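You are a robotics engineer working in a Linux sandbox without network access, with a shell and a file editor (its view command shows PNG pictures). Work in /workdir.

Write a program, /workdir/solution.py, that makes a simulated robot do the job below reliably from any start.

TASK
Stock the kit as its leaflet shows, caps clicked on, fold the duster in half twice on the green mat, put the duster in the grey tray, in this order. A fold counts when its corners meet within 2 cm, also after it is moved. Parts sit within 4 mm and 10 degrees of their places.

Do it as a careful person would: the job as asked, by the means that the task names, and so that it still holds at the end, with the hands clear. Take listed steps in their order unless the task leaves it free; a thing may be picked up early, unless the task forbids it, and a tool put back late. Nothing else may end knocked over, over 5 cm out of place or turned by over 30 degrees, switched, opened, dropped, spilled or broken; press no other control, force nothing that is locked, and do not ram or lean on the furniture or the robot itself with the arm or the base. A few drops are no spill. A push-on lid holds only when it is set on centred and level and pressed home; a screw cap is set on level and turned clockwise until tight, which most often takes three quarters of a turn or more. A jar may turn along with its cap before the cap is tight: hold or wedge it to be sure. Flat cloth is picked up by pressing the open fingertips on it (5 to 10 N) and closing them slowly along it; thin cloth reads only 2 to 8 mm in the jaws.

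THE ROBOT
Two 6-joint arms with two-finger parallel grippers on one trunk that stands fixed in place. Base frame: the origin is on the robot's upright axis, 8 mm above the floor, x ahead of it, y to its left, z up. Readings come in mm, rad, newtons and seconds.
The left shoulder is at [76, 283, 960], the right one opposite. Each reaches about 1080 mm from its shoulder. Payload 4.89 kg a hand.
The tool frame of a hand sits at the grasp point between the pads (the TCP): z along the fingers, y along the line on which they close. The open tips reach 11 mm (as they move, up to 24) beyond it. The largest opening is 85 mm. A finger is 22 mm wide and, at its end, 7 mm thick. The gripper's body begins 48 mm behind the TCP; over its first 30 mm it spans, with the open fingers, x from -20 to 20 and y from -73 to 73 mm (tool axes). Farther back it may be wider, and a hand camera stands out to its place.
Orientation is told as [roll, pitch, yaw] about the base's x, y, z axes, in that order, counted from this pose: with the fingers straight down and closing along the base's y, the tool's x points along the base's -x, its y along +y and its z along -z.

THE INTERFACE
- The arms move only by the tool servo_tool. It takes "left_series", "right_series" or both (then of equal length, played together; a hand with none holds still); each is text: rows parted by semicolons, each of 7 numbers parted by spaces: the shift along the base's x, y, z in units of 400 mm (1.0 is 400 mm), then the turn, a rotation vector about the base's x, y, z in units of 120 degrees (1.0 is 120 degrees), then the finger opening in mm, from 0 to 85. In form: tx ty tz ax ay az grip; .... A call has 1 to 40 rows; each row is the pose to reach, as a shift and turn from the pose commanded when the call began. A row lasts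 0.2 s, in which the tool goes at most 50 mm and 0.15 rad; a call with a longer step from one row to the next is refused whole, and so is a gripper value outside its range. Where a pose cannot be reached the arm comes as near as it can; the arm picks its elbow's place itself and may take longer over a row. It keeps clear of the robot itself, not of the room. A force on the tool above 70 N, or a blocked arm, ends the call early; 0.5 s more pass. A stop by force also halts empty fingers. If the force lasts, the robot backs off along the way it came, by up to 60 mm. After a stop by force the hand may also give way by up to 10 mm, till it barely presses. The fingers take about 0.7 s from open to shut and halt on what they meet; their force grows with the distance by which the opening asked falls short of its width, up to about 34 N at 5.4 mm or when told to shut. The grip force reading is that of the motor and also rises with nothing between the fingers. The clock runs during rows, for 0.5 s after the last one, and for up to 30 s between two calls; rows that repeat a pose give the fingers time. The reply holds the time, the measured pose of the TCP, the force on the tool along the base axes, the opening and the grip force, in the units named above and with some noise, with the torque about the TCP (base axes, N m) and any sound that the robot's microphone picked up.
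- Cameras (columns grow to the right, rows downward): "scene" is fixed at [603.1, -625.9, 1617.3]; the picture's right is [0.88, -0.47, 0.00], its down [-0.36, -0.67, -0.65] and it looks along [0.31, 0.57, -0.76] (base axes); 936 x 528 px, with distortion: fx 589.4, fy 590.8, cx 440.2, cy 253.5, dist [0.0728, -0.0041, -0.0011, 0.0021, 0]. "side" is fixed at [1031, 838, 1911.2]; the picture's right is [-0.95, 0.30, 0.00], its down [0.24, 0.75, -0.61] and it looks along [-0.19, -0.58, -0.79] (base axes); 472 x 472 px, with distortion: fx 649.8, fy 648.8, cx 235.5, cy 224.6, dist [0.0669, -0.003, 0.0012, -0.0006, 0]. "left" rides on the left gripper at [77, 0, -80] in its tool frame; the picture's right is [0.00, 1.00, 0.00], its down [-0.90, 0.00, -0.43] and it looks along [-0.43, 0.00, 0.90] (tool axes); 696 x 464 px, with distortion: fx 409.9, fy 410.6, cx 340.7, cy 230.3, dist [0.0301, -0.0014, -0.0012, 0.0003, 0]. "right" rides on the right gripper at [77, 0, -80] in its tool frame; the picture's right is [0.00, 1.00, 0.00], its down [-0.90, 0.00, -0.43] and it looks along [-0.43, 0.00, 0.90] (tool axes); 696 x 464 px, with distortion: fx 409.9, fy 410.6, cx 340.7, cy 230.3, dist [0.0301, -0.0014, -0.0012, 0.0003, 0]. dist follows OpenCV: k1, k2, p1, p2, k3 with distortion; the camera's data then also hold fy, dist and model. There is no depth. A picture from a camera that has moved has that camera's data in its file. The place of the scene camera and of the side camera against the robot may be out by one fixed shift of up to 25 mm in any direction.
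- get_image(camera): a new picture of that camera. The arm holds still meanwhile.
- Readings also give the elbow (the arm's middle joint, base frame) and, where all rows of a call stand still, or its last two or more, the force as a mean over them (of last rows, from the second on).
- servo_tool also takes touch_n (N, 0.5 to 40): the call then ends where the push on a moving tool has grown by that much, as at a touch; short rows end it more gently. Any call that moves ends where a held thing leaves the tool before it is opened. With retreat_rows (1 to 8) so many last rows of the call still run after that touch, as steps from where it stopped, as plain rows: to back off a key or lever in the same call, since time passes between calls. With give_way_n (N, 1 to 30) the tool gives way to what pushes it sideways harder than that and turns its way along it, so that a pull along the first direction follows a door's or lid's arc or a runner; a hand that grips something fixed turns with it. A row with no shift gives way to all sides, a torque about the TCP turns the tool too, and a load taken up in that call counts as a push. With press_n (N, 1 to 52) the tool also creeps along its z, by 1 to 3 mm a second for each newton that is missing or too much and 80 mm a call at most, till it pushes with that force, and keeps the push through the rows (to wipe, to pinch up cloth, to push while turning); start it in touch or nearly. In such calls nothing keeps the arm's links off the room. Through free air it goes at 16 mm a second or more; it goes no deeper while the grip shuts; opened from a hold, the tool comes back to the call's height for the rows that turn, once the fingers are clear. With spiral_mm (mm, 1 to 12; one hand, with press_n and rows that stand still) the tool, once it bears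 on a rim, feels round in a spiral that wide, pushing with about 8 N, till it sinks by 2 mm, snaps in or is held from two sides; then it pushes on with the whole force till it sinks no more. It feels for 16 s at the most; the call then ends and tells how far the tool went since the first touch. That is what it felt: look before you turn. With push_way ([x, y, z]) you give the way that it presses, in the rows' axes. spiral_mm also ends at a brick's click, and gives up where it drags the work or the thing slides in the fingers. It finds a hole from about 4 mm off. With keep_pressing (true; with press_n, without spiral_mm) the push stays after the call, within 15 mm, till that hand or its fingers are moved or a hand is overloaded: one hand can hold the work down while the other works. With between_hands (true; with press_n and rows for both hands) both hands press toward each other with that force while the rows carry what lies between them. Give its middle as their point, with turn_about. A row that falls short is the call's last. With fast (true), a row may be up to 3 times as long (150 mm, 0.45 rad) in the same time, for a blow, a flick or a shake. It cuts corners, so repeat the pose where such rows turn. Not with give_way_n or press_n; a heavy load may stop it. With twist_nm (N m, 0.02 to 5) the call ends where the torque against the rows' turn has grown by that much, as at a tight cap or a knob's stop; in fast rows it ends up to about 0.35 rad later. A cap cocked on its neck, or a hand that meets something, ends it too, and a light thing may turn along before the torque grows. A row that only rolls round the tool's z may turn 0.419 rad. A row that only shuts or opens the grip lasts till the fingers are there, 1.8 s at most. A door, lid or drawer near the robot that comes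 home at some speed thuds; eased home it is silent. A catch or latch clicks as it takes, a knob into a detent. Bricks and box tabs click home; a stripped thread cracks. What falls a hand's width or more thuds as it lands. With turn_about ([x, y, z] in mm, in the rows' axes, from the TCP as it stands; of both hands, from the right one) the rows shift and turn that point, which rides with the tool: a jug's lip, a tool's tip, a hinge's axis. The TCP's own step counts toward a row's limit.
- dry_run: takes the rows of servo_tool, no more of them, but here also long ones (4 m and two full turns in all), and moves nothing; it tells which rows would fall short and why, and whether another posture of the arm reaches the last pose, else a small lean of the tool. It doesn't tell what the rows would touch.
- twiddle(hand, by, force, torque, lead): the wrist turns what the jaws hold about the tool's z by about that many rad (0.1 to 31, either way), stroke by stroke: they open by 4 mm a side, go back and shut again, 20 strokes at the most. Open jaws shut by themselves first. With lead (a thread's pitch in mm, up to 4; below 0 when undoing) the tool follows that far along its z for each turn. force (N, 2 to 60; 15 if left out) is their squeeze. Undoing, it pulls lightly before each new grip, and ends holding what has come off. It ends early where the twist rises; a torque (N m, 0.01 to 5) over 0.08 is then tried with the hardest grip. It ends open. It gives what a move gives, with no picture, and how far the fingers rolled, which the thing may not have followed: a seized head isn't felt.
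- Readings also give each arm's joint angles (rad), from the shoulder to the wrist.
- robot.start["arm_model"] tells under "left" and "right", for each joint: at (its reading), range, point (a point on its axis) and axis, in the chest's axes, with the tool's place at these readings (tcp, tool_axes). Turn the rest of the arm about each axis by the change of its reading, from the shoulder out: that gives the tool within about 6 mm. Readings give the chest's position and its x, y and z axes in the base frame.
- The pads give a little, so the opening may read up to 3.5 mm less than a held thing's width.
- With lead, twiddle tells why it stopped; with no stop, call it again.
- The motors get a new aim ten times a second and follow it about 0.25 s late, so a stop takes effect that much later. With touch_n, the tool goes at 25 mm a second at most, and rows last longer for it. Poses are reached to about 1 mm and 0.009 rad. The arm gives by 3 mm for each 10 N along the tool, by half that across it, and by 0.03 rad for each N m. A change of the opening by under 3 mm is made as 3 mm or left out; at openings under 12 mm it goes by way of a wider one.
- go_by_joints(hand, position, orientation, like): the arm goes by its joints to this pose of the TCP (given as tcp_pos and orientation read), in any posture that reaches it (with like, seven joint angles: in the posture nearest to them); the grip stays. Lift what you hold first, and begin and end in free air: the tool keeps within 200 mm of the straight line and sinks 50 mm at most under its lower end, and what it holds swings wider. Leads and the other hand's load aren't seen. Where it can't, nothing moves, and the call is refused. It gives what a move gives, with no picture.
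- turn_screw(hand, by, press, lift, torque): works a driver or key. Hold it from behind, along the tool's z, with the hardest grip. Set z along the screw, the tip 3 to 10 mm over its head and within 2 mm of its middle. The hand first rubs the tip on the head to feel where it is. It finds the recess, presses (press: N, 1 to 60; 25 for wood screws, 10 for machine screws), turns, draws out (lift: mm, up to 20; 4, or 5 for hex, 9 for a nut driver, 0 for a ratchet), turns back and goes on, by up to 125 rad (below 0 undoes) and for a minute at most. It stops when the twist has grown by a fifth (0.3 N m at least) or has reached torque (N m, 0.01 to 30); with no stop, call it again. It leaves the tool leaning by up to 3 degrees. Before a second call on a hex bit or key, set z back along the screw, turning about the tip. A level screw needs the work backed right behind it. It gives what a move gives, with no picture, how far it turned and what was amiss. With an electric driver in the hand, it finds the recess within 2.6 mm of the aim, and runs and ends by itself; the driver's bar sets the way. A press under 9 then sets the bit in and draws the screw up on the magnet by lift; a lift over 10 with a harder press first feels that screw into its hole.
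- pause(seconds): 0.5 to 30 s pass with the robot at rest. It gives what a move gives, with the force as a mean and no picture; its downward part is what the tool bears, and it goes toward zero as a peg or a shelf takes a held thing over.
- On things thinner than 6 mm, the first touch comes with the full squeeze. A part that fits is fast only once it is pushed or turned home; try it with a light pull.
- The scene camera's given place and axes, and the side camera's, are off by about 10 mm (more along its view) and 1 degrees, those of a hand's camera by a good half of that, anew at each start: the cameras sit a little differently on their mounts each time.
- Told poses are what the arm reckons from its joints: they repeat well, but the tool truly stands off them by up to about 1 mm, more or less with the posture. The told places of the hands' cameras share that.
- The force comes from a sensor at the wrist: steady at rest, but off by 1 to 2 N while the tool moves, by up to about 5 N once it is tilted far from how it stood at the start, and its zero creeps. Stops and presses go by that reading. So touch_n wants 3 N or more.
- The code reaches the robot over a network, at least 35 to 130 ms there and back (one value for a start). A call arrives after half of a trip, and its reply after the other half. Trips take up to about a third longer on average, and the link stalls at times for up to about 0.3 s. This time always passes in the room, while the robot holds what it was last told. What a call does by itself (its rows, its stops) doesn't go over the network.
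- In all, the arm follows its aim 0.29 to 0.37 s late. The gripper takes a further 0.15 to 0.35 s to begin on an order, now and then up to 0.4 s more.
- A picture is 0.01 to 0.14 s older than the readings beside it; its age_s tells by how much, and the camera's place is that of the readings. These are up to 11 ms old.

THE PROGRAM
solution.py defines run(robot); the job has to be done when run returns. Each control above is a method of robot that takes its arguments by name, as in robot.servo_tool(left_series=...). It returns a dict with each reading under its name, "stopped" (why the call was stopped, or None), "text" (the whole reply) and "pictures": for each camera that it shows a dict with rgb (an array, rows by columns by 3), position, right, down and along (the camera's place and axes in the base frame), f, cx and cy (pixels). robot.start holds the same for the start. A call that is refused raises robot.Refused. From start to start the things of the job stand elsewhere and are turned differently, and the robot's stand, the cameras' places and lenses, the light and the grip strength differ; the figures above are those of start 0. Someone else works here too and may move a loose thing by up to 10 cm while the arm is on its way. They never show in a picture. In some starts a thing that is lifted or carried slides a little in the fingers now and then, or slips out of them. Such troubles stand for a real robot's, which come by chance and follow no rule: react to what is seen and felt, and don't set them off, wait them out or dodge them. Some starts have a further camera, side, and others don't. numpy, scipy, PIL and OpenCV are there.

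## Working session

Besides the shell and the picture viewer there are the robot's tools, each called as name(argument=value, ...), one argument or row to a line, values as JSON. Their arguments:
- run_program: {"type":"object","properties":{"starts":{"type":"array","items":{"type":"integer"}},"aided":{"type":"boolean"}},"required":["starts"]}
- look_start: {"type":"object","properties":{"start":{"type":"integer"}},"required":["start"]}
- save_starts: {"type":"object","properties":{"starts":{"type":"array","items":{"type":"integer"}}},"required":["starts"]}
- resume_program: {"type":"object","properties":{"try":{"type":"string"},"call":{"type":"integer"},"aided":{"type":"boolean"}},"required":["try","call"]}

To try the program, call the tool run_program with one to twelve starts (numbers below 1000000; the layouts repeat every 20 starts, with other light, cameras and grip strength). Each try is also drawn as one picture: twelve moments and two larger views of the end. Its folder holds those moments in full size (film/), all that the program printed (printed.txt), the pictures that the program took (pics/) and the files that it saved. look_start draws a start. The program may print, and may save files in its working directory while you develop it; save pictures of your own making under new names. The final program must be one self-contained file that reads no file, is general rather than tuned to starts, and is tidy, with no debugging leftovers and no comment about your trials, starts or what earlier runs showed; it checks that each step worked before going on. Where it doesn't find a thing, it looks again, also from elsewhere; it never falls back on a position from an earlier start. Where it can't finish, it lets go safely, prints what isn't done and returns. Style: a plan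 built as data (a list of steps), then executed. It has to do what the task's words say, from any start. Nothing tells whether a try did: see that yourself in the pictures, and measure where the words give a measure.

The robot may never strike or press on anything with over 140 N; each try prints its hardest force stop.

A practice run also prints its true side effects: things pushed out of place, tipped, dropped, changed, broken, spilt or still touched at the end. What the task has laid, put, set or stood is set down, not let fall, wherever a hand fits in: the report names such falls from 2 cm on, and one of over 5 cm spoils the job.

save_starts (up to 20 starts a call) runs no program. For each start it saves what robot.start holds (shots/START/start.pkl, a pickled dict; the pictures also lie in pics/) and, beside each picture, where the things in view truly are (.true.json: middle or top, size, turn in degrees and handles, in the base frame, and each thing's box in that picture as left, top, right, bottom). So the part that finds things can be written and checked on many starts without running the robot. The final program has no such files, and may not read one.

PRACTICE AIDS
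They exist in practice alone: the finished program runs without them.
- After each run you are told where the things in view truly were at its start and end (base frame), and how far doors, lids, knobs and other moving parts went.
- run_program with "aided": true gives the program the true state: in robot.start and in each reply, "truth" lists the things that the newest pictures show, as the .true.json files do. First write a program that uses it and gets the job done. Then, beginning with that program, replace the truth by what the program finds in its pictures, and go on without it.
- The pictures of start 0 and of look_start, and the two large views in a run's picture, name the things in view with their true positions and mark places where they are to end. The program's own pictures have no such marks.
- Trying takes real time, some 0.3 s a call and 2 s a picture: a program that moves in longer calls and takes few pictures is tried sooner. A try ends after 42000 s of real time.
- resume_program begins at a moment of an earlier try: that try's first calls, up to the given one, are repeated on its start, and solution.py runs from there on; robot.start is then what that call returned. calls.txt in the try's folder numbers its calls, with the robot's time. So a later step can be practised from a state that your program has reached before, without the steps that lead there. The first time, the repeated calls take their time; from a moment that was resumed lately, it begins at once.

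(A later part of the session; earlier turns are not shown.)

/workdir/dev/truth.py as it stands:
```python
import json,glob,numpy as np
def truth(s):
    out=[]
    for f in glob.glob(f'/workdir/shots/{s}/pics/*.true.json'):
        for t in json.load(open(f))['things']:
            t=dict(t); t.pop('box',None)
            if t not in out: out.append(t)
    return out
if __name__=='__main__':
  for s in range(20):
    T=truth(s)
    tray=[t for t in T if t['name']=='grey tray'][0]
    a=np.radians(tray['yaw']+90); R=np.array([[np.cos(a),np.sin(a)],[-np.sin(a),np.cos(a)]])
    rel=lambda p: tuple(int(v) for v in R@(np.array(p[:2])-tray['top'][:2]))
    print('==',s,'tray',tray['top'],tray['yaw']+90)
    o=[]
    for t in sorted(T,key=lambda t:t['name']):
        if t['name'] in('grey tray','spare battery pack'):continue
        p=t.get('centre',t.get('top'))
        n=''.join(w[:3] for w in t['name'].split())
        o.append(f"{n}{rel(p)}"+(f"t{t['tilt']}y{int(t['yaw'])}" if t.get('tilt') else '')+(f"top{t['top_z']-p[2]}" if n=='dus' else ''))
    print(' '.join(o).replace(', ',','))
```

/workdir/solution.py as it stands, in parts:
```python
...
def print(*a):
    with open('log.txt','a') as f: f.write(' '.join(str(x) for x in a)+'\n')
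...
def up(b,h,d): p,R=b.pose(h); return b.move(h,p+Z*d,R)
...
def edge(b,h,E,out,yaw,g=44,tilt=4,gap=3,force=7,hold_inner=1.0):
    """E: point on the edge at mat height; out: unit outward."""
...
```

View /workdir/v/a.png

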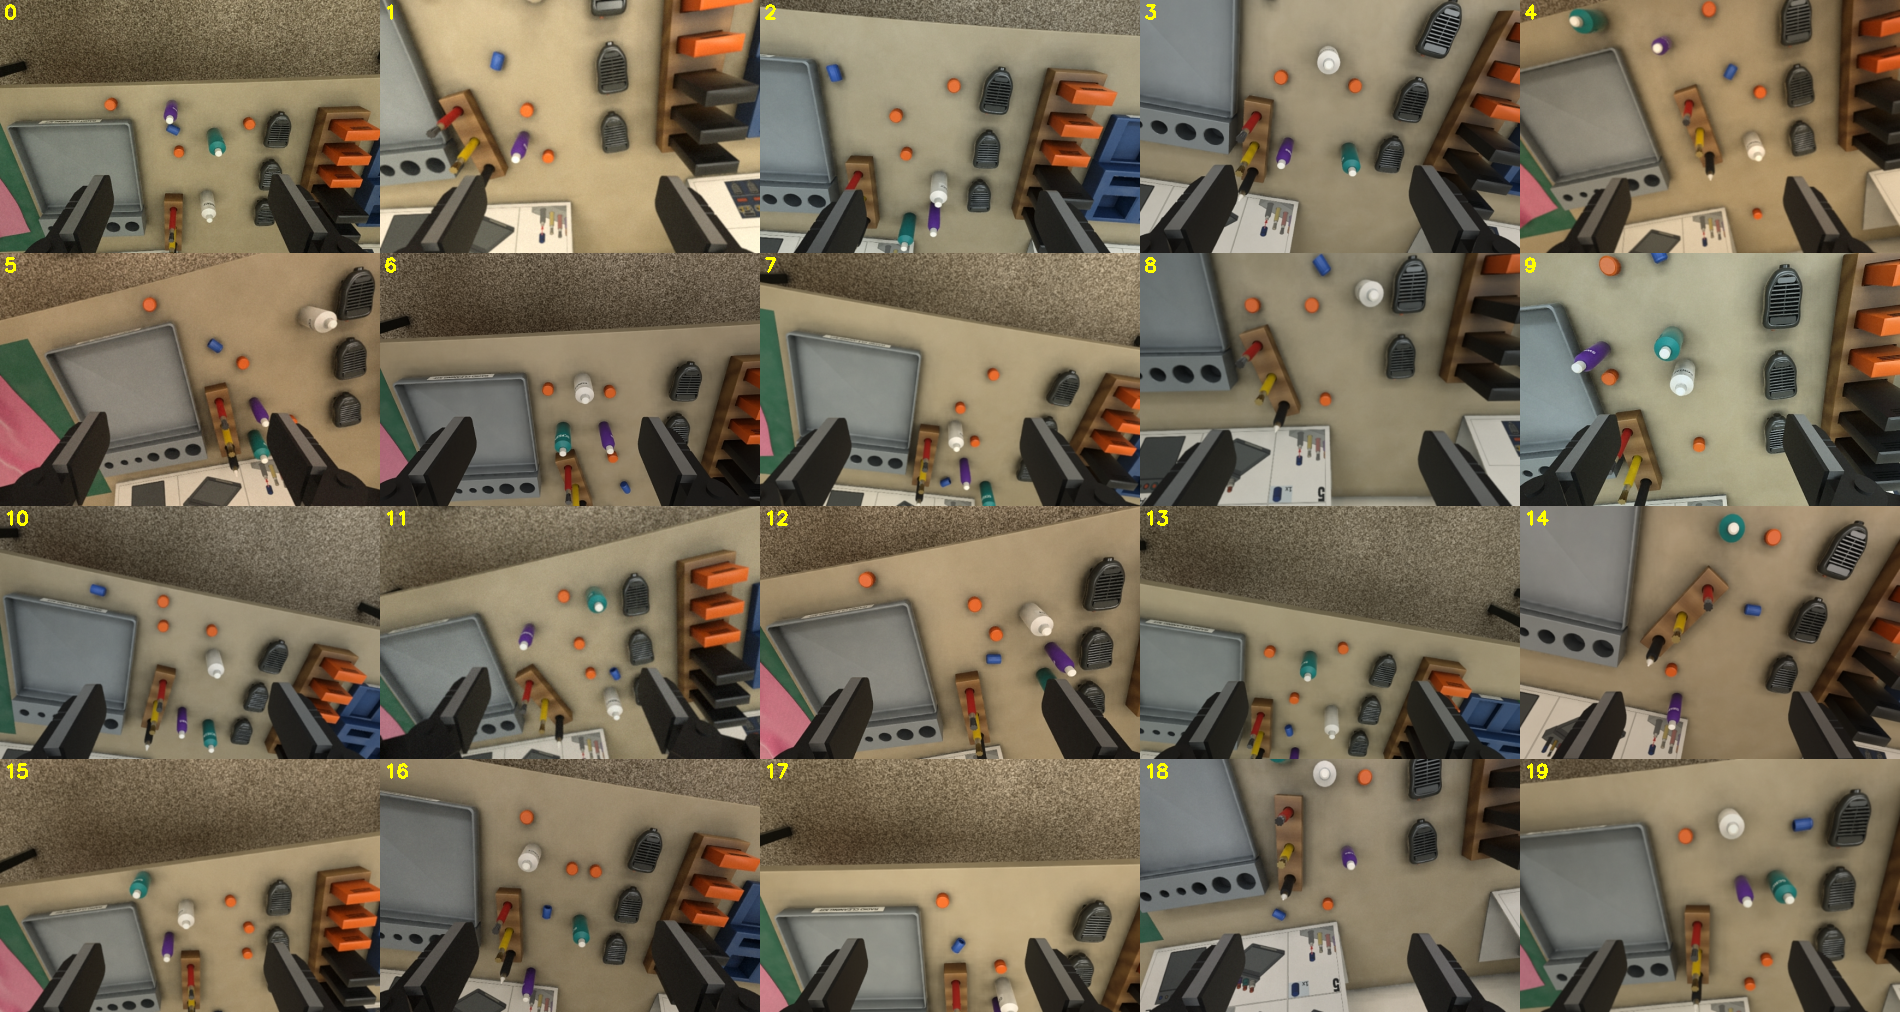

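```bash
mkdir -p /workdir/src && cd /workdir && cat > src/00_head.py <<'E'
"""Stocks the cleaning kit, folds the duster twice on the mat and lays it in the tray.

Lengths are in mm, angles in rad and forces in N. The kit's frame has its origin on the table
under the middle of the tray, x toward the row of sockets, y along that row and z up.
"""
from dataclasses import dataclass
from itertools import permutations, product

import cv2
import numpy as np
from scipy.optimize import least_squares
from scipy.spatial.transform import Rotation


class Setback(Exception):
    """A step did not turn out as meant."""


# ---------------------------------------------------------------------------------- geometry

X, Y, Z = np.eye(3)
LEVEL = X + Y
DOWN = np.diag([-1.0, 1.0, -1.0])
norm = np.linalg.norm


def unit(vector):
    return vector / np.maximum(norm(vector, axis=-1, keepdims=True), 1e-9)


def turn(rotation_vector):
    return Rotation.from_rotvec(rotation_vector).as_matrix()


def turn_between(start, end):
    return Rotation.from_matrix(end @ start.T).as_rotvec()


def swing(start, end):
    """The shortest rotation vector that takes one direction to another."""
    axis = np.cross(start, end)
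    return unit(axis) * np.arctan2(norm(axis), start @ end)


def bearing(vector):
    return np.arctan2(vector[..., 1], vector[..., 0])


def toward(angle):
    return np.stack([np.cos(angle), np.sin(angle), np.zeros_like(angle)], -1)


def lattice(*ranges):
    return np.stack(np.meshgrid(*ranges, indexing="ij"), -1).reshape(-1, len(ranges)).astype(float)


def lathe(profile, sides=32):
    """Points on a body of revolution about z, from (height, radius) pairs."""
    ring = toward(np.linspace(0, 2 * np.pi, sides, endpoint=False))
    return np.vstack([ring * radius + Z * height for height, radius in profile])


@dataclass(frozen=True, eq=False)
class Pose:
    """A place p and axes R; calling it carries points from its frame into the outer one."""
    p: np.ndarray
    R: np.ndarray

    def __call__(self, points):
        return np.asarray(points, float) @ self.R.T + self.p

    def __matmul__(self, other):
        return Pose(self(other.p), self.R @ other.R)

    def __add__(self, shift):
        return Pose(self.p + shift, self.R)

    @property
    def inverse(self):
        return Pose(-self.p @ self.R, self.R.T)

    @property
    def axis(self):
        return self.R[..., 2]

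    def turned(self, rotation_vector, pivot):
        rotation = turn(rotation_vector)
        return Pose(pivot + rotation @ (self.p - pivot), rotation @ self.R)

    def nudged(self, change):
        """Shifted (mm) and turned (mrad) in its own axes."""
        return self @ Pose(change[:3], turn(change[3:] / 1000))


E
cat > src/10_arm.py <<'E'
# -------------------------------------------------------------------------------------- arms

HANDS = ("left", "right")
SIDE = {"left": 1, "right": -1}
SHOULDER = {hand: np.array([60.0, 420.0 * SIDE[hand], 960.0]) for hand in HANDS}
MAX_STRETCH = 795
MAX_ROLL = 2.8
OPEN = 85


def tip_reach(opening):
    """How far the fingertips stand beyond the TCP."""
    return 25.0 - 57.15 * (1 - np.sqrt(1 - (opening / 114.3 - 0.087) ** 2))


def wrist(hand, pose):
    """The three wrist joints, the arm's stretch and the last joint's roll at tool poses."""
    last = pose.p - 242 * pose.axis
    offset = (last - SHOULDER[hand]) * LEVEL
    heading = bearing(offset) + SIDE[hand] * np.arcsin(127 / np.maximum(norm(offset, axis=-1), 127))
    across = toward(heading + np.pi / 2)
    back = unit(np.cross(across, pose.axis))
    middle = last + 100 * back
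    first = middle + SIDE[hand] * 127 * across
    roll = np.arctan2(np.sum(pose.R[..., 1] * back, -1), np.sum(pose.R[..., 0] * back, -1))
    return np.stack([first, middle, last], -2), norm(first - SHOULDER[hand], axis=-1), roll


def within_reach(hand, pose, pivot):
    """The pose, leant outward about the pivot as little as the arm's length calls for."""
    hinge = unit(np.cross(pivot - SHOULDER[hand], Z))
    for lean in np.arange(0, 1.0, 0.01):
        leant = pose.turned(hinge * lean, pivot)
        if wrist(hand, leant)[1] < MAX_STRETCH:
            return leant
    raise Setback(f"the {hand} arm does not reach")


def attitude(hand, pose):
    """The tool's lean and yaw, the yaw counted so that the last joint stays in its range."""
    lean = swing(-Z, pose.axis)
    yaw = bearing(turn(-lean) @ -pose.R[:, 0])
    rough = bearing(pose.p - SHOULDER[hand]) + wrist(hand, pose)[2]
    return lean + Z * (yaw + 2 * np.pi * np.round((rough - yaw) / (2 * np.pi)))


class Rig:
    """The robot, moved by absolute poses, with its newest readings."""

    def __init__(self, robot):
        self.robot = robot
        self.reply = robot.start
        self.opening = dict.fromkeys(HANDS, OPEN)
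        self.trim = {hand: np.zeros(6) for hand in HANDS}
        self.gain = {hand: np.ones(3) for hand in HANDS}
        self.mount = {hand: self.pose(hand).inverse @ self.look(hand).pose for hand in HANDS}

    def pose(self, hand):
        axes = Rotation.from_euler("xyz", self.reply[f"{hand}_orientation"]).as_matrix() @ DOWN
        return Pose(np.array(self.reply[f"{hand}_tcp_pos"], float), axes)

    def width(self, hand):
        return self.reply[f"{hand}_gripper_width"]

    def look(self, hand):
        picture = self.robot.get_image(camera=hand)["pictures"][hand]
        return Shot(picture, self.trim[hand], self.gain[hand])

    def pause(self, seconds):
        self.reply = self.robot.pause(seconds=seconds)

    def send(self, rows, **options):
        """Plays rows of (shift, turn, opening) for each hand; tells whether they were stopped."""
        series = {}
        for hand, steps in rows.items():
            numbers = [[*shift / 400, *spin / np.radians(120), gap] for shift, spin, gap in steps]
            series[f"{hand}_series"] = ";".join(" ".join(f"{n:.6f}" for n in row) for row in numbers)
            self.opening[hand] = steps[-1][2]
        self.reply = self.robot.servo_tool(**series, **options)
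        return bool(self.reply["stopped"])

    def follow(self, paths, step=45, **options):
        """Takes the hands through their lists of poses together; tells whether they were stopped."""
        starts = {hand: self.pose(hand) for hand in paths}
        knots = np.array([[[pose.p, attitude(hand, pose)] for pose in (starts[hand], *path)]
                          for hand, path in paths.items()]).swapaxes(0, 1)
        track = []
        for here, there in zip(knots, knots[1:]):
            count = 1 + int((norm(there - here, axis=-1) / [step, 0.14]).max())
            track += list(np.linspace(here, there, count + 1)[1:])
        for first in range(0, len(track), 40):
            rows = {}
            for index, (hand, start) in enumerate(starts.items()):
                poses = [Pose(p, turn(a * LEVEL) @ turn(a * Z) @ DOWN)
                         for p, a in np.array(track[first:first + 40])[:, index]]
                rows[hand] = [(pose.p - start.p, turn_between(start.R, pose.R), self.opening[hand])
                              for pose in poses]
                starts[hand] = poses[-1]
            if self.send(rows, **options):
                return True
        return False

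    def go(self, hand, *path, step=45):
        """Moves one hand through free air."""
        if self.follow({hand: path}, step) or norm(self.pose(hand).p - path[-1].p) > 25:
            raise Setback(f"the {hand} hand was held up: {self.reply['stopped']}")

    def settle(self, hand, pose):
        """Takes up what little the hand is off a pose."""
        for _ in range(3):
            now = self.pose(hand)
            if norm(now.p - pose.p) < 0.4 and norm(turn_between(now.R, pose.R)) < 0.005:
                return
            self.go(hand, pose)
        if norm(self.pose(hand).p - pose.p) > 2:
            raise Setback(f"the {hand} hand falls short")

    def shift(self, hand, shift, step=45, **options):
        return self.follow({hand: [self.pose(hand) + shift]}, step, **options)

    def grip(self, hand, opening, rows=1, **options):
        return self.send({hand: [(0 * Z, 0 * Z, opening)] * rows}, **options)

    def park(self, hand):
        """Lifts the hand and draws it back to its own side."""
        now = self.pose(hand)
        rest = SHOULDER[hand] + [400, 130 * SIDE[hand], 100]
        risen = Pose(now.p * LEVEL + Z * max(now.p[2], rest[2] - 80), now.R)
        self.go(hand, drawn_in(hand, risen), Pose(rest, DOWN))

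    def view_pose(self, hand, target, distance, tilt, side=0.0, roll=0.0):
        """The tool pose from which the camera has the target in the part clear of the fingers."""
        sight = turn(Z * (bearing(target - SHOULDER[hand]) + side)) @ turn(-Y * tilt)
        axes = sight @ np.column_stack([Y, X, -Z]) @ turn(Z * roll) @ turn(-X * 0.2)
        camera = Pose(target + distance * sight[:, 2], axes)
        return within_reach(hand, camera @ self.mount[hand].inverse, target)


def drawn_in(hand, pose):
    """The pose, shifted toward the shoulder as far as the arm's length calls for."""
    while wrist(hand, pose)[1] > MAX_STRETCH:
        pose += 3 * unit((SHOULDER[hand] - pose.p) * LEVEL)
    return pose


E
cat > src/20_vision.py <<'E'
# ---------------------------------------------------------------------------------- pictures

def sample(image, pixels):
    """Image values at pixel places of any shape; NaN outside the image."""
    flat = np.clip(pixels.reshape(-1, 2), -9, 9999).astype(np.float32)
    rows = np.resize(flat, (len(flat) // 1024 + 1, 1024, 2))
    values = cv2.remap(image, rows, None, cv2.INTER_LINEAR, borderValue=(np.nan,) * 3)
    return values.reshape(-1, *image.shape[2:])[:len(flat)].reshape(pixels.shape[:-1] + image.shape[2:])


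class Shot:
    """A picture with its camera, corrected for the mount's error and the colour cast."""

    def __init__(self, picture, trim=np.zeros(6), gain=1.0):
        axes = np.column_stack([picture["right"], picture["down"], picture["along"]])
        told = Pose(np.array(picture["position"], float), Rotation.from_matrix(axes).as_matrix())
        self.pose = told.nudged(trim)
        self.rgb = (picture["rgb"] * gain / 255).astype(np.float32)
        self.focus = np.array([picture["f"], picture.get("fy", picture["f"])])
        self.centre = np.array([picture["cx"], picture["cy"]])
        self.lens = picture.get("dist", [0] * 5)
        self.masks = {}

    def pixels(self, local):
        """Where points given in the camera's own frame appear."""
        flat = np.clip(local[..., :2] / np.maximum(local[..., 2:], 1e-3), -2, 2)
        x, y = flat[..., 0], flat[..., 1]
        k1, k2, p1, p2, k3 = self.lens
        r = x * x + y * y
        bulge = 1 + r * (k1 + r * (k2 + r * k3)) + 2 * (p1 * y + p2 * x)
        return np.stack([x * bulge + p2 * r, y * bulge + p1 * r], -1) * self.focus + self.centre

    def project(self, points):
        return self.pixels(self.pose.inverse(points))

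    def at(self, image, points):
        return sample(image, self.project(points))

    def darkness(self):
        """High where the picture is much darker than its surroundings."""
        grey = cv2.GaussianBlur(self.rgb.mean(2), (0, 0), 1) + 0.01
        return np.clip(1.6 * (1 - grey / cv2.dilate(grey, np.ones((15, 15)))), 0, 1)


def match_outline(rgb, mask, corners, reach):
    """Seeks the edge of a masked region across the convex outline of some pixels.

    Gives weights that mix the corners into outline points, the outline's normals there,
    and the edge found along each normal; stretches without an edge are left out.
    """
    hull = cv2.convexHull(corners.astype(np.float32), returnPoints=False).ravel()
    sides = corners[np.roll(hull, -1)] - corners[hull]
    marks = np.r_[0, np.cumsum(norm(sides, axis=1))]
    spots = np.interp((np.arange(80) + 0.5) / 80 * marks[-1], marks, np.arange(len(marks)))
    side = np.minimum(spots.astype(int), len(hull) - 1)
    share, pick = (spots - side)[:, None], np.eye(len(corners))
    mix = pick[hull[side]] * (1 - share) + pick[np.roll(hull, -1)[side]] * share
    normals = unit(sides[side][:, ::-1] * [1, -1])
    offsets = np.arange(-reach - 2.5, reach + 2.6, 0.5)
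    lines = (mix @ corners)[:, None] + offsets[:, None] * normals[:, None]
    strips = lines + np.array([-1, 0, 1])[:, None, None, None] * unit(sides[side])[:, None]
    colour, inside = sample(rgb, strips).mean(0), sample(mask, strips).mean(0)
    drop = np.nan_to_num(inside[:, :-10] - inside[:, 10:])
    slope = np.nan_to_num(norm(colour[:, 3:-7] - colour[:, 7:-3], axis=-1))
    best, each = np.argmax(slope * np.clip(drop, 0, 0.5), 1), np.arange(len(mix))
    near = np.abs(offsets[5:-5] - offsets[5 + best, None]) <= 1.5
    peak = near * np.maximum(slope - 0.6 * slope[each, best, None], 0) + 1e-9
    found = mix @ corners + normals * (peak @ offsets[5:-5] / peak.sum(1))[:, None]
    good = drop[each, best] > 0.3
    return mix[good], normals[good], found[good]


def fit_outlines(model, images, spread, reaches=(8, 4, 2), start=None):
    """Finds the numbers for which the outlines that model(numbers) gives lie on edges.

    images holds a picture and a mask for each outline, spread the likely size of each number.
    Gives the numbers and, for each outline, the share of it that met an edge.
    """
    numbers = np.zeros(len(spread)) if start is None else start

    def gaps(trial):
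        return [np.sum((mix @ corners - found) * normals, 1)
                for corners, (mix, normals, found) in zip(model(trial), matches)]

    def cost(trial):
        gap = np.concatenate(gaps(trial)) / (0.25 * reach)
        return np.r_[np.sign(gap) * np.sqrt(np.log1p(gap ** 2)), trial / spread]

    for reach in reaches:
        matches = [match_outline(*image, corners, reach)
                   for image, corners in zip(images, model(numbers))]
        numbers = least_squares(cost, numbers, x_scale=spread, ftol=1e-4, method="lm").x
    return numbers, np.array([np.sum(np.abs(gap) < 1.2) / 80 for gap in gaps(numbers)])


E
cat > src/30_kit.py <<'E'
# ----------------------------------------------------------------------------------- the kit

SOCKET_Y = np.array([94.0, 48, 6, -28, -60, -96])
SOCKET_RADIUS = np.array([17.0, 17, 13, 8, 8, 10])
ROW = np.array([150.0, 0, 40])
SOCKET_FLOOR = 6
RIMS = np.array([ROW + Y * y + lathe([(0, radius)], 64) for y, radius in zip(SOCKET_Y, SOCKET_RADIUS)])
PAD_CORNERS = np.array([[[11, y, 11], [-11, y, 11], [-11, y, -26]] for y in (-42.6, 42.6)])
SEARCH_HEIGHT = 770
CALIBRATION_VIEWS = {"left": [(300, 0.3, 0, 0), (320, 0.6, 0.7, -0.3), (320, 0.6, -0.7, 0.3),
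                              (230, 0.7, 0, 0)],
                     "right": [(420, 0.7, 0, 0), (330, 0.8, 0, 0.6), (330, 0.8, 0, -0.6)]}


def spot_kit(shot):
    """The kit's rough frame, from its row of six dark holes, or None."""
    xs, ys, cell = np.arange(250, 1350, 1.5), np.arange(-800, 900, 1.5), 1.5
    grey = shot.at(shot.rgb.mean(2), lattice(xs, ys, [SEARCH_HEIGHT])).reshape(len(xs), -1)
    grey = cv2.GaussianBlur(np.nan_to_num(grey), (0, 0), 0.8)
    dark = grey < 0.62 * cv2.morphologyEx(grey, cv2.MORPH_CLOSE, np.ones((27, 27)))
    _, _, stats, centres = cv2.connectedComponentsWithStats(dark.astype(np.uint8))
    radii = np.sqrt(stats[:, 4] / np.pi) * cell
    round_ones = (radii > 4) & (radii < 26) & (stats[:, 2:4].max(1) * cell < 2.7 * radii)
    holes, radii = centres[round_ones, ::-1] * cell + [xs[0], ys[0]], radii[round_ones]
    for first, last in permutations(holes, 2):
        along = (first - last) / np.ptp(SOCKET_Y)
        scale = norm(along)
        if not 0.7 < scale < 1.4:
            continue
        middle = first - along * SOCKET_Y[0]
        gaps = norm(middle + SOCKET_Y[:, None, None] * along - holes, axis=2)
        sizes = radii[gaps.argmin(1)] / scale
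        if gaps.min(1).max() < 3 and np.abs(sizes - SOCKET_RADIUS).max() < 2.5:
            centre = shot.pose.p + (np.r_[middle, SEARCH_HEIGHT] - shot.pose.p) / scale
            axes = turn(Z * (bearing(along) - np.pi / 2))
            return Pose(centre - axes @ ROW, axes)
    return None


def search_kit(rig):
    """Looks for the kit in the first pictures, then from above all over the table."""
    def shots():
        yield from (Shot(picture) for picture in rig.robot.start["pictures"].values())
        for x, y in product((820, 650, 1000), (200, 450, -50)):
            rig.go("left", rig.view_pose("left", np.array([x, y, SEARCH_HEIGHT]), 430, 0.5))
            yield rig.look("left")

    for rough in filter(None, map(spot_kit, shots())):
        rig.go("left", rig.view_pose("left", rough(ROW), 380, 0.45))
        kit = spot_kit(rig.look("left"))
        if kit:
            return kit
    raise Setback("the kit is not to be seen")


def calibrate(rig, hand, kit):
    """Finds how a camera sits on its hand, and its colour cast, from the fingers and the sockets."""
    rig.trim[hand], rig.gain[hand] = np.zeros(6), np.ones(3)
    shots = [rig.look(hand)]
    for view in CALIBRATION_VIEWS[hand]:
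        rig.go(hand, rig.view_pose(hand, kit(ROW), *view))
        shots.append(rig.look(hand))
    fingers, *shots = shots
    fingers.rgb = np.mean([shot.rgb for shot in (fingers, *shots)], 0)
    mount = rig.mount[hand]

    rim = np.linspace(PAD_CORNERS[:, :2], PAD_CORNERS[:, 1:], 10)[1:-1]
    outward = np.array([Z, -X])
    shifts = lattice(np.arange(-20, 21), np.arange(-20, 21), np.arange(-24, 25, 2))
    grey = np.log(cv2.GaussianBlur(fingers.rgb.mean(2), (0, 0), 1.5) + 0.03)
    outer, inner = (sample(grey, fingers.pixels(mount.inverse(points.reshape(-1, 3)) - shifts[:, None]))
                    for points in (rim + 1.5 * outward, rim - 1.5 * outward))
    shift = shifts[np.argmax(np.nan_to_num(np.minimum(outer - inner, 0.6)).mean(1))]

    def kit_at(numbers):
        return kit.nudged(np.r_[numbers[6:9], 0, 0, numbers[9]])

    def model(numbers):
        rims = kit_at(numbers)(RIMS)
        pads = fingers.pixels(mount.nudged(numbers[:6]).inverse(PAD_CORNERS))
        return [*pads] + [outline for shot in shots
                          for outline in shot.pixels(shot.pose.nudged(numbers[:6]).inverse(rims))]

    images = [(fingers.rgb, fingers.darkness())] * 2
    for shot in shots:
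        images += [(shot.rgb, shot.darkness())] * len(RIMS)
    spotted = [spot + shot.pose.R @ shift for shot in shots if (spot := spot_kit(shot))]
    kit = spotted[0] if spotted else kit
    numbers, seen = fit_outlines(model, images, [8] * 3 + [10] * 3 + [20] * 4, (10, 6, 3, 2),
                                 np.r_[shift, np.zeros(7)])
    if seen[:2].min() < 0.3 or seen[2:].mean() < 0.4:
        raise Setback(f"the {hand} camera could not be calibrated")
    kit = kit_at(numbers)
    top = kit(ROW + lattice([-24, 24], np.arange(-100, 101, 10), [0]))
    rig.trim[hand] = numbers[:6]
    greys = [sample(shot.rgb, shot.pixels(shot.pose.nudged(numbers[:6]).inverse(top))) for shot in shots]
    rig.gain[hand] = 0.5 / np.nanmedian(np.vstack(greys), 0)
    return kit


E
cat > dev/tail_common.py <<'E'

np.set_printoptions(precision=2,suppress=True,linewidth=200)
def log(*a):
    with open('log.txt','a') as f: f.write(' '.join(str(x) for x in a)+'\n')
def tfind(tr,name): return [t for t in tr if t['name']==name]
E
cat > dev/s1.py <<'E'
import pickle,time
def run(robot):
    t=time.process_time()
    rig=Rig(robot); rig.park('right')
    kit=search_kit(rig); log('rough',kit.p,np.degrees(bearing(kit.R[:,0])))
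    rig.park('left'); kr=calibrate(rig,'right',kit); rig.park('right'); log('right',kr.p,np.degrees(bearing(kr.R[:,0])),rig.trim['right'],rig.gain['right'])
    kit=calibrate(rig,'left',kit); log('left',kit.p,np.degrees(bearing(kit.R[:,0])),rig.trim['left'],rig.gain['left'])
    log(tfind(robot.start['truth'],'grey tray')[0], rig.mount['left'].p, time.process_time()-t, rig.reply['time_s'])
    for x,y,tilt,side in ((200,120,.35,-.5),(200,330,.35,.5),(50,300,.2,-.8),(50,120,.2,.8),(-110,100,.15,0),(-110,300,.15,0)):
        rig.go('left',rig.view_pose('left',kit([x,y,20]),360,tilt,side,side)); rig.look('left')
    rig.go('left',rig.view_pose('left',kit([330,85,130]),400,1.0,bearing(kit.R[:,0])-bearing(kit([330,85,130])-SHOULDER['left']))); rig.look('left')
    pickle.dump((kit.p,kit.R,rig.trim,rig.gain),open('cal.pkl','wb'))
E
cat > dev/b.sh <<'E'
#!/bin/bash
cd /workdir; if [ -z "$1" ]; then cat src/*.py > solution.py; else cat src/*.py dev/tail_common.py "${@/#/dev/}" > solution.py; fi; python3 -m py_compile solution.py; wc -l solution.py
E
chmod +x dev/b.sh; dev/b.sh s1.py; cat > dev/t5.py <<'E'
import sys,pickle,time; sys.path.insert(0,'/workdir')
from solution import *
from truth import truth
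for s in range(20):
    st=pickle.load(open(f'/workdir/shots/{s}/start.pkl','rb')); t=tfind(truth(s),'grey tray')[0]; o=np.array(t['top'])-[0,0,4]
    out=[]
    for c,p in st['pictures'].items():
        k=spot_kit(Shot(p)); out.append(f"{c}:{(k.p-o).round() if k else None}")
    P=Pose(np.array(st['left_tcp_pos']),Rotation.from_euler('xyz',st['left_orientation']).as_matrix()@DOWN).inverse@Shot(st['pictures']['left']).pose
    print(s,*out,P.p,P.axis,st['pictures']['left']['f'],st['left_gripper_width'])
E
python3 dev/t5.py
```

```text
451 solution.py
0 scene:[  2.   6. -10.] right:None left:None side:[-1.  1.  5.] [ 76.96  -0.6  -80.65] [-0.43 -0.    0.9 ] 409.9 85.3
1 scene:[  0.   1. -21.] right:None left:None side:[  3.  19. -12.] [ 77.2  -0.5 -81.1] [-0.43 -0.    0.9 ] 409.9 85.2
2 scene:[-40.  -7.  19.] right:None left:None side:[-26.   9.  -8.] [ 77.4  -0.6 -80.6] [-0.43 -0.    0.9 ] 409.9 85.1
3 scene:None right:None left:None side:[  7. -26.  -8.] [ 76.9  -0.9 -80.6] [-0.43 -0.    0.9 ] 409.9 85.1
4 scene:[ 38. -15.  -3.] right:None left:None side:[  9. -39.  15.] [ 77.16  -0.75 -80.75] [-0.43  0.    0.9 ] 409.9 85.2
5 scene:[ 28. -14. -44.] right:None left:[-3. -1. -4.] side:None [ 77.2   -0.44 -81.  ] [-0.43 -0.    0.9 ] 409.9 85.2
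6 scene:[ 18. -14.  -3.] right:None left:None side:[ 12. -16.   0.] [ 77.1  -0.3 -80.8] [-0.43 -0.    0.9 ] 409.9 85.3
7 scene:[ -4. -11.  -1.] right:None left:None side:[ 5.  4. -3.] [ 77.   -0.9 -81. ] [-0.43  0.    0.9 ] 409.9 85.1
8 scene:[  0. -14.  -1.] right:[ 3. -0. -3.] left:None side:None [ 76.84  -0.8  -80.95] [-0.43 -0.    0.9 ] 409.9 85.1
9 scene:[10. 11. -3.] right:None left:None side:[ 17.   4. -20.] [ 77.28  -0.49 -81.02] [-0.43  0.    0.9 ] 409.9 85.2
10 scene:[-20. -21.   7.] right:None left:None side:[ -7. -16.  -2.] [ 76.94  -0.68 -81.05] [-0.43 -0.    0.9 ] 409.9 85.2
11 scene:None right:None left:None side:[12. 12. 11.] [ 77.2   -0.45 -81.  ] [-0.43  0.    0.9 ] 409.9 85.2
12 scene:[  5.   9. -19.] right:None left:None side:None [ 77.1   -0.75 -80.8 ] [-0.43  0.    0.9 ] 409.9 85.2
13 scene:[-12.  10.  19.] right:None left:None side:[-18.  14. -10.] [ 77.3  -0.6 -81.1] [-0.43  0.    0.9 ] 409.9 85.0
14 scene:[  6. -18.  -7.] right:None left:None side:[ -8. -13.   4.] [ 77.1  -0.6 -80.9] [-0.43 -0.    0.9 ] 409.9 85.2
15 scene:[ 20. -21. -18.] right:None left:None side:[ 9.  1. -6.] [ 77.06  -0.6  -80.95] [-0.43 -0.    0.9 ] 409.9 85.3
16 scene:[-13.  18.  -7.] right:None left:None side:[-21.   9.  -8.] [ 77.24  -0.75 -80.95] [-0.43  0.    0.9 ] 409.9 85.0
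17 scene:[ 24. -10. -11.] right:None left:None side:[  1. -23. -15.] [ 77.   -0.4 -81. ] [-0.43 -0.    0.9 ] 409.9 85.2
18 scene:[-25.  21.  37.] right:None left:[-0. -2.  0.] side:None [ 77.14  -0.5  -80.75] [-0.43  0.    0.9 ] 409.9 85.1
19 scene:[ 10.  -7. -15.] right:None left:None side:[  8.   2. -18.] [ 77.16  -0.28 -81.05] [-0.43  0.    0.9 ] 409.9 85.2
```

run_program(
  starts=[0,1,4,8,13,18],
  aided=true,
)

```text
start 0: the program crashed; ended at 19 s after 13 calls; force stops 0; side effects: none; picture: runs/016_start0/film.png
truly, at the start (base frame, mm): contact cleaner bottle middle [867.0, 388.0, 767.0], turned -110.0 degrees; screen cleaner bottle middle [700.0, 399.0, 767.0], turned 166.0 degrees; swab tube middle [634.0, 312.0, 767.0], turned -170.0 degrees; soft brush middle [887.0, 308.0, 785.0], turned -92.0 degrees; brass brush middle [947.0, 306.0, 785.0], turned -92.0 degrees; contact pen middle [1007.0, 304.0, 782.0], turned -92.0 degrees; bottle cap middle [629.0, 193.0, 736.0], turned 13.0 degrees; bottle cap middle [672.0, 468.0, 736.0], turned 161.0 degrees; bottle cap middle [738.0, 324.0, 736.0], turned 155.0 degrees; pen cap middle [684.0, 312.0, 736.0], turned -120.0 degrees; duster middle [854.0, -247.0, 729.0], its own corners [[657.0, -123.0, 729.0], [721.0, -444.0, 728.0], [1047.0, -366.0, 728.0], [986.0, -71.0, 728.0]], 97% lying open; green mat top [854.0, -247.0, 727.0], turned -89.0 degrees; grey tray top [781.0, 111.0, 731.0], turned -89.0 degrees; small microphone middle [683.0, 525.0, 741.0], turned -92.0 degrees; spare battery pack middle [665.0, 644.0, 770.0], turned -89.0 degrees; small microphone middle [795.0, 527.0, 741.0], turned -87.0 degrees
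truly, at the end (base frame, mm): contact cleaner bottle middle [867.0, 388.0, 767.0], turned -110.0 degrees; screen cleaner bottle middle [700.0, 399.0, 767.0], turned 166.0 degrees; swab tube middle [634.0, 312.0, 767.0], turned -170.0 degrees; soft brush middle [887.0, 308.0, 785.0], turned -92.0 degrees; brass brush middle [947.0, 306.0, 785.0], turned -92.0 degrees; contact pen middle [1007.0, 304.0, 782.0], turned -92.0 degrees; bottle cap middle [629.0, 193.0, 736.0], turned 13.0 degrees; bottle cap middle [672.0, 468.0, 736.0], turned 161.0 degrees; bottle cap middle [738.0, 324.0, 736.0], turned 155.0 degrees; pen cap middle [684.0, 312.0, 736.0], turned -120.0 degrees; duster middle [854.0, -247.0, 729.0], its own corners [[657.0, -123.0, 729.0], [721.0, -444.0, 728.0], [1047.0, -366.0, 728.0], [986.0, -71.0, 728.0]], 97% lying open; green mat top [854.0, -247.0, 727.0], turned -89.0 degrees; grey tray top [781.0, 111.0, 731.0], turned -89.0 degrees; cleaning kit middle [814.0, 112.0, 747.0], turned -89.0 degrees; brush holder middle [947.0, 306.0, 741.0], turned -92.0 degrees; cleaning kit leaflet middle [1169.0, 112.0, 859.0], turned -86.0 degrees
Traceback (most recent call last):
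  File "solution.py", line 445, in run
    rig.park('left'); kr=calibrate(rig,'right',kit); rig.park('right'); log('right',kr.p,np.degrees(bearing(kr.R[:,0])),rig.trim['right'],rig.gain['right'])
                         ~~~~~~~~~^^^^^^^^^^^^^^^^^
  File "solution.py", line 426, in calibrate
    raise Setback(f"the {hand} camera could not be calibrated")
<run_path>.Setback: the right camera could not be calibrated

start 1: the program crashed; ended at 36 s after 23 calls; force stops 0; side effects: none; picture: runs/016_start1/film.png
truly, at the start (base frame, mm): contact cleaner bottle middle [485.0, 470.0, 781.0], turned 19.0 degrees; screen cleaner bottle middle [426.0, 365.0, 781.0], turned 105.0 degrees; swab tube middle [719.0, 436.0, 781.0], turned 166.0 degrees; soft brush middle [657.0, 338.0, 799.0], turned -74.0 degrees; brass brush middle [715.0, 355.0, 799.0], turned -74.0 degrees; contact pen middle [773.0, 372.0, 796.0], turned -74.0 degrees; bottle cap middle [758.0, 480.0, 750.0], turned -77.0 degrees; bottle cap middle [663.0, 447.0, 750.0], turned 92.0 degrees; bottle cap middle [477.0, 319.0, 750.0], turned 87.0 degrees; pen cap middle [581.0, 407.0, 750.0], turned 158.0 degrees; duster middle [745.0, -162.0, 743.0], its own corners [[536.0, -59.0, 743.0], [633.0, -371.0, 742.0], [950.0, -260.0, 743.0], [858.0, 28.0, 742.0]], 96% lying open; green mat top [731.0, -179.0, 742.0], turned -83.0 degrees; grey tray top [621.0, 170.0, 745.0], turned -83.0 degrees; small microphone middle [590.0, 585.0, 756.0], turned -81.0 degrees; tall battery pack middle [603.0, 707.0, 803.0], turned -83.0 degrees; small microphone middle [479.0, 570.0, 756.0], turned -86.0 degrees
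truly, at the end (base frame, mm): contact cleaner bottle middle [485.0, 470.0, 781.0], turned 19.0 degrees; screen cleaner bottle middle [426.0, 365.0, 781.0], turned 105.0 degrees; swab tube middle [719.0, 436.0, 781.0], turned 166.0 degrees; soft brush middle [657.0, 338.0, 799.0], turned -74.0 degrees; brass brush middle [715.0, 355.0, 799.0], turned -74.0 degrees; contact pen middle [773.0, 372.0, 796.0], turned -74.0 degrees; bottle cap middle [758.0, 480.0, 750.0], turned -77.0 degrees; bottle cap middle [663.0, 447.0, 750.0], turned 92.0 degrees; bottle cap middle [477.0, 319.0, 750.0], turned 87.0 degrees; pen cap middle [581.0, 407.0, 750.0], turned 158.0 degrees; duster middle [745.0, -162.0, 743.0], its own corners [[536.0, -59.0, 743.0], [633.0, -371.0, 742.0], [950.0, -260.0, 743.0], [858.0, 28.0, 742.0]], 96% lying open; green mat top [731.0, -179.0, 742.0], turned -83.0 degrees; grey tray top [621.0, 170.0, 745.0], turned -83.0 degrees; cleaning kit middle [653.0, 174.0, 761.0], turned -83.0 degrees; brush holder middle [715.0, 355.0, 755.0], turned -74.0 degrees; cleaning kit leaflet middle [984.0, 319.0, 874.0], turned -87.0 degrees
Traceback (most recent call last):
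  File "solution.py", line 446, in run
    kit=calibrate(rig,'left',kit); log('left',kit.p,np.degrees(bearing(kit.R[:,0])),rig.trim['left'],rig.gain['left'])
  File "solution.py", line 426, in calibrate
    raise Setback(f"the {hand} camera could not be calibrated")
<run_path>.Setback: the left camera could not be calibrated

start 4: the program ran to its end; ended at 50 s after 37 calls; force stops 0; side effects: none; picture: runs/016_start4/film.png
truly, at the start (base frame, mm): contact cleaner bottle middle [626.0, 589.0, 784.0], turned -76.0 degrees; screen cleaner bottle middle [403.0, 317.0, 784.0], turned 67.0 degrees; swab tube middle [437.0, 425.0, 784.0], turned -132.0 degrees; soft brush middle [539.0, 464.0, 802.0], turned -72.0 degrees; brass brush middle [596.0, 483.0, 802.0], turned -72.0 degrees; contact pen middle [653.0, 502.0, 799.0], turned -72.0 degrees; bottle cap middle [523.0, 596.0, 753.0], turned 77.0 degrees; bottle cap middle [838.0, 622.0, 753.0], turned 82.0 degrees; bottle cap middle [386.0, 500.0, 753.0], turned 22.0 degrees; pen cap middle [485.0, 540.0, 753.0], turned -31.0 degrees; duster middle [730.0, -69.0, 746.0], its own corners [[509.0, 4.0, 746.0], [649.0, -292.0, 745.0], [946.0, -138.0, 745.0], [816.0, 134.0, 745.0]], 96% lying open; green mat top [727.0, -81.0, 744.0], turned -77.0 degrees; grey tray top [582.0, 255.0, 748.0], turned -77.0 degrees; brush holder middle [596.0, 483.0, 758.0], turned -72.0 degrees; small microphone middle [400.0, 638.0, 758.0], turned -80.0 degrees; small microphone middle [509.0, 664.0, 758.0], turned -75.0 degrees
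truly, at the end (base frame, mm): contact cleaner bottle middle [626.0, 589.0, 784.0], turned -76.0 degrees; screen cleaner bottle middle [403.0, 317.0, 784.0], turned 67.0 degrees; swab tube middle [437.0, 425.0, 784.0], turned -132.0 degrees; soft brush middle [539.0, 464.0, 802.0], turned -72.0 degrees; brass brush middle [596.0, 483.0, 802.0], turned -72.0 degrees; contact pen middle [653.0, 502.0, 799.0], turned -72.0 degrees; bottle cap middle [523.0, 596.0, 753.0], turned 77.0 degrees; bottle cap middle [838.0, 622.0, 753.0], turned 82.0 degrees; bottle cap middle [386.0, 500.0, 753.0], turned 22.0 degrees; pen cap middle [485.0, 540.0, 753.0], turned -31.0 degrees; duster middle [730.0, -69.0, 746.0], its own corners [[509.0, 4.0, 746.0], [649.0, -292.0, 745.0], [946.0, -138.0, 745.0], [816.0, 134.0, 745.0]], 96% lying open; green mat top [727.0, -81.0, 744.0], turned -77.0 degrees; grey tray top [582.0, 255.0, 748.0], turned -77.0 degrees; cleaning kit middle [613.0, 262.0, 764.0], turned -77.0 degrees; brush holder middle [596.0, 483.0, 758.0], turned -72.0 degrees; cleaning kit leaflet middle [960.0, 357.0, 876.0], turned -77.0 degrees

start 8: the program crashed; ended at 19 s after 13 calls; force stops 0; side effects: none; picture: runs/016_start8/film.png
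truly, at the start (base frame, mm): contact cleaner bottle middle [588.0, 429.0, 782.0], turned 37.0 degrees; screen cleaner bottle middle [489.0, 293.0, 782.0], turned -172.0 degrees; swab tube middle [487.0, 402.0, 782.0], turned -144.0 degrees; soft brush middle [670.0, 255.0, 800.0], turned -74.0 degrees; brass brush middle [727.0, 272.0, 800.0], turned -74.0 degrees; contact pen middle [785.0, 289.0, 797.0], turned -74.0 degrees; bottle cap middle [782.0, 366.0, 751.0], turned -128.0 degrees; bottle cap middle [608.0, 345.0, 751.0], turned 3.0 degrees; bottle cap middle [609.0, 251.0, 751.0], turned -161.0 degrees; pen cap middle [553.0, 362.0, 751.0], turned 36.0 degrees; duster middle [641.0, -256.0, 744.0], its own corners [[444.0, -130.0, 744.0], [507.0, -452.0, 743.0], [833.0, -375.0, 743.0], [774.0, -80.0, 743.0]], 97% lying open; green mat top [641.0, -282.0, 742.0], turned -89.0 degrees; grey tray top [568.0, 77.0, 746.0], turned -89.0 degrees; small microphone middle [581.0, 493.0, 757.0], turned -87.0 degrees; small microphone middle [693.0, 495.0, 757.0], turned -85.0 degrees; brush holder middle [727.0, 272.0, 756.0], turned -74.0 degrees
truly, at the end (base frame, mm): contact cleaner bottle middle [588.0, 429.0, 782.0], turned 37.0 degrees; screen cleaner bottle middle [489.0, 293.0, 782.0], turned -172.0 degrees; swab tube middle [487.0, 402.0, 782.0], turned -144.0 degrees; soft brush middle [670.0, 255.0, 800.0], turned -74.0 degrees; brass brush middle [727.0, 272.0, 800.0], turned -74.0 degrees; contact pen middle [785.0, 289.0, 797.0], turned -74.0 degrees; bottle cap middle [782.0, 366.0, 751.0], turned -128.0 degrees; bottle cap middle [608.0, 345.0, 751.0], turned 3.0 degrees; bottle cap middle [609.0, 251.0, 751.0], turned -161.0 degrees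; pen cap middle [553.0, 362.0, 751.0], turned 36.0 degrees; duster middle [641.0, -256.0, 744.0], its own corners [[444.0, -130.0, 744.0], [507.0, -452.0, 743.0], [833.0, -375.0, 743.0], [774.0, -80.0, 743.0]], 97% lying open; green mat top [641.0, -282.0, 742.0], turned -89.0 degrees; grey tray top [568.0, 77.0, 746.0], turned -89.0 degrees; cleaning kit middle [600.0, 78.0, 762.0], turned -89.0 degrees; spare battery pack middle [451.0, 609.0, 785.0], turned -89.0 degrees; spare battery pack middle [503.0, 611.0, 785.0], turned -89.0 degrees
Traceback (most recent call last):
  File "solution.py", line 445, in run
    rig.park('left'); kr=calibrate(rig,'right',kit); rig.park('right'); log('right',kr.p,np.degrees(bearing(kr.R[:,0])),rig.trim['right'],rig.gain['right'])
                         ~~~~~~~~~^^^^^^^^^^^^^^^^^
  File "solution.py", line 426, in calibrate
    raise Setback(f"the {hand} camera could not be calibrated")
<run_path>.Setback: the right camera could not be calibrated

start 13: the program crashed; ended at 38 s after 23 calls; force stops 0; side effects: none; picture: runs/016_start13/film.png
truly, at the start (base frame, mm): contact cleaner bottle middle [957.0, 414.0, 766.0], turned 115.0 degrees; screen cleaner bottle middle [807.0, 367.0, 766.0], turned -23.0 degrees; swab tube middle [1098.0, 319.0, 766.0], turned -154.0 degrees; soft brush middle [945.0, 252.0, 784.0], turned -97.0 degrees; brass brush middle [1004.0, 245.0, 784.0], turned -97.0 degrees; contact pen middle [1064.0, 237.0, 781.0], turned -97.0 degrees; bottle cap middle [914.0, 328.0, 735.0], turned 20.0 degrees; bottle cap middle [781.0, 437.0, 735.0], turned 105.0 degrees; bottle cap middle [789.0, 284.0, 735.0], turned -23.0 degrees; pen cap middle [1016.0, 309.0, 735.0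], turned -173.0 degrees; duster middle [845.0, -266.0, 728.0], its own corners [[677.0, -105.0, 728.0], [675.0, -432.0, 727.0], [1011.0, -421.0, 728.0], [1010.0, -119.0, 727.0]], 97% lying open; green mat top [846.0, -266.0, 727.0], turned -100.0 degrees; grey tray top [846.0, 100.0, 730.0], turned -100.0 degrees; small microphone middle [831.0, 525.0, 741.0], turned -103.0 degrees; spare battery pack middle [837.0, 645.0, 769.0], turned -100.0 degrees
truly, at the end (base frame, mm): contact cleaner bottle middle [957.0, 414.0, 766.0], turned 115.0 degrees; screen cleaner bottle middle [807.0, 367.0, 766.0], turned -23.0 degrees; swab tube middle [1098.0, 319.0, 766.0], turned -154.0 degrees; soft brush middle [945.0, 252.0, 784.0], turned -97.0 degrees; brass brush middle [1004.0, 245.0, 784.0], turned -97.0 degrees; contact pen middle [1064.0, 237.0, 781.0], turned -97.0 degrees; bottle cap middle [914.0, 328.0, 735.0], turned 20.0 degrees; bottle cap middle [781.0, 437.0, 735.0], turned 105.0 degrees; bottle cap middle [789.0, 284.0, 735.0], turned -23.0 degrees; pen cap middle [1016.0, 309.0, 735.0], turned -173.0 degrees; duster middle [845.0, -266.0, 728.0], its own corners [[677.0, -105.0, 728.0], [675.0, -432.0, 727.0], [1011.0, -421.0, 728.0], [1010.0, -119.0, 727.0]], 97% lying open; green mat top [846.0, -266.0, 727.0], turned -100.0 degrees; grey tray top [846.0, 100.0, 730.0], turned -100.0 degrees; cleaning kit middle [877.0, 94.0, 746.0], turned -100.0 degrees; brush holder middle [1004.0, 245.0, 740.0], turned -97.0 degrees; cleaning kit leaflet middle [1221.0, 108.0, 859.0], turned -101.0 degrees
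Traceback (most recent call last):
  File "solution.py", line 446, in run
    kit=calibrate(rig,'left',kit); log('left',kit.p,np.degrees(bearing(kit.R[:,0])),rig.trim['left'],rig.gain['left'])
  File "solution.py", line 426, in calibrate
    raise Setback(f"the {hand} camera could not be calibrated")
<run_path>.Setback: the left camera could not be calibrated

start 18: the program ran to its end; ended at 51 s after 37 calls; force stops 0; side effects: none; picture: runs/016_start18/film.png
truly, at the start (base frame, mm): contact cleaner bottle middle [480.0, 579.0, 784.0], turned 156.0 degrees; screen cleaner bottle middle [450.0, 515.0, 784.0], turned 2.0 degrees; swab tube middle [609.0, 621.0, 784.0], turned -115.0 degrees; soft brush middle [535.0, 520.0, 802.0], turned -93.0 degrees; brass brush middle [595.0, 517.0, 802.0], turned -93.0 degrees; contact pen middle [655.0, 514.0, 799.0], turned -93.0 degrees; bottle cap middle [356.0, 443.0, 753.0], turned 29.0 degrees; bottle cap middle [484.0, 643.0, 753.0], turned -59.0 degrees; bottle cap middle [719.0, 586.0, 753.0], turned 130.0 degrees; pen cap middle [746.0, 483.0, 753.0], turned 56.0 degrees; duster middle [649.0, -11.0, 746.0], its own corners [[436.0, 83.0, 746.0], [546.0, -225.0, 745.0], [858.0, -100.0, 745.0], [755.0, 183.0, 745.0]], 96% lying open; green mat top [645.0, -25.0, 744.0], turned -81.0 degrees; grey tray top [522.0, 319.0, 748.0], turned -81.0 degrees; brush holder middle [595.0, 517.0, 758.0], turned -93.0 degrees; small microphone middle [475.0, 732.0, 759.0], turned -79.0 degrees; small microphone middle [586.0, 751.0, 759.0], turned -77.0 degrees
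truly, at the end (base frame, mm): contact cleaner bottle middle [480.0, 579.0, 784.0], turned 156.0 degrees; screen cleaner bottle middle [450.0, 515.0, 784.0], turned 2.0 degrees; swab tube middle [609.0, 621.0, 784.0], turned -115.0 degrees; soft brush middle [535.0, 520.0, 802.0], turned -93.0 degrees; brass brush middle [595.0, 517.0, 802.0], turned -93.0 degrees; contact pen middle [655.0, 514.0, 799.0], turned -93.0 degrees; bottle cap middle [356.0, 443.0, 753.0], turned 29.0 degrees; bottle cap middle [484.0, 643.0, 753.0], turned -59.0 degrees; bottle cap middle [719.0, 586.0, 753.0], turned 130.0 degrees; pen cap middle [746.0, 483.0, 753.0], turned 56.0 degrees; duster middle [649.0, -11.0, 746.0], its own corners [[436.0, 83.0, 746.0], [546.0, -225.0, 745.0], [858.0, -100.0, 745.0], [755.0, 183.0, 745.0]], 96% lying open; green mat top [645.0, -25.0, 744.0], turned -81.0 degrees; grey tray top [522.0, 319.0, 748.0], turned -81.0 degrees; cleaning kit middle [553.0, 325.0, 764.0], turned -81.0 degrees; brush holder middle [595.0, 517.0, 758.0], turned -93.0 degrees; cleaning kit leaflet middle [899.0, 416.0, 876.0], turned -80.0 degrees
```

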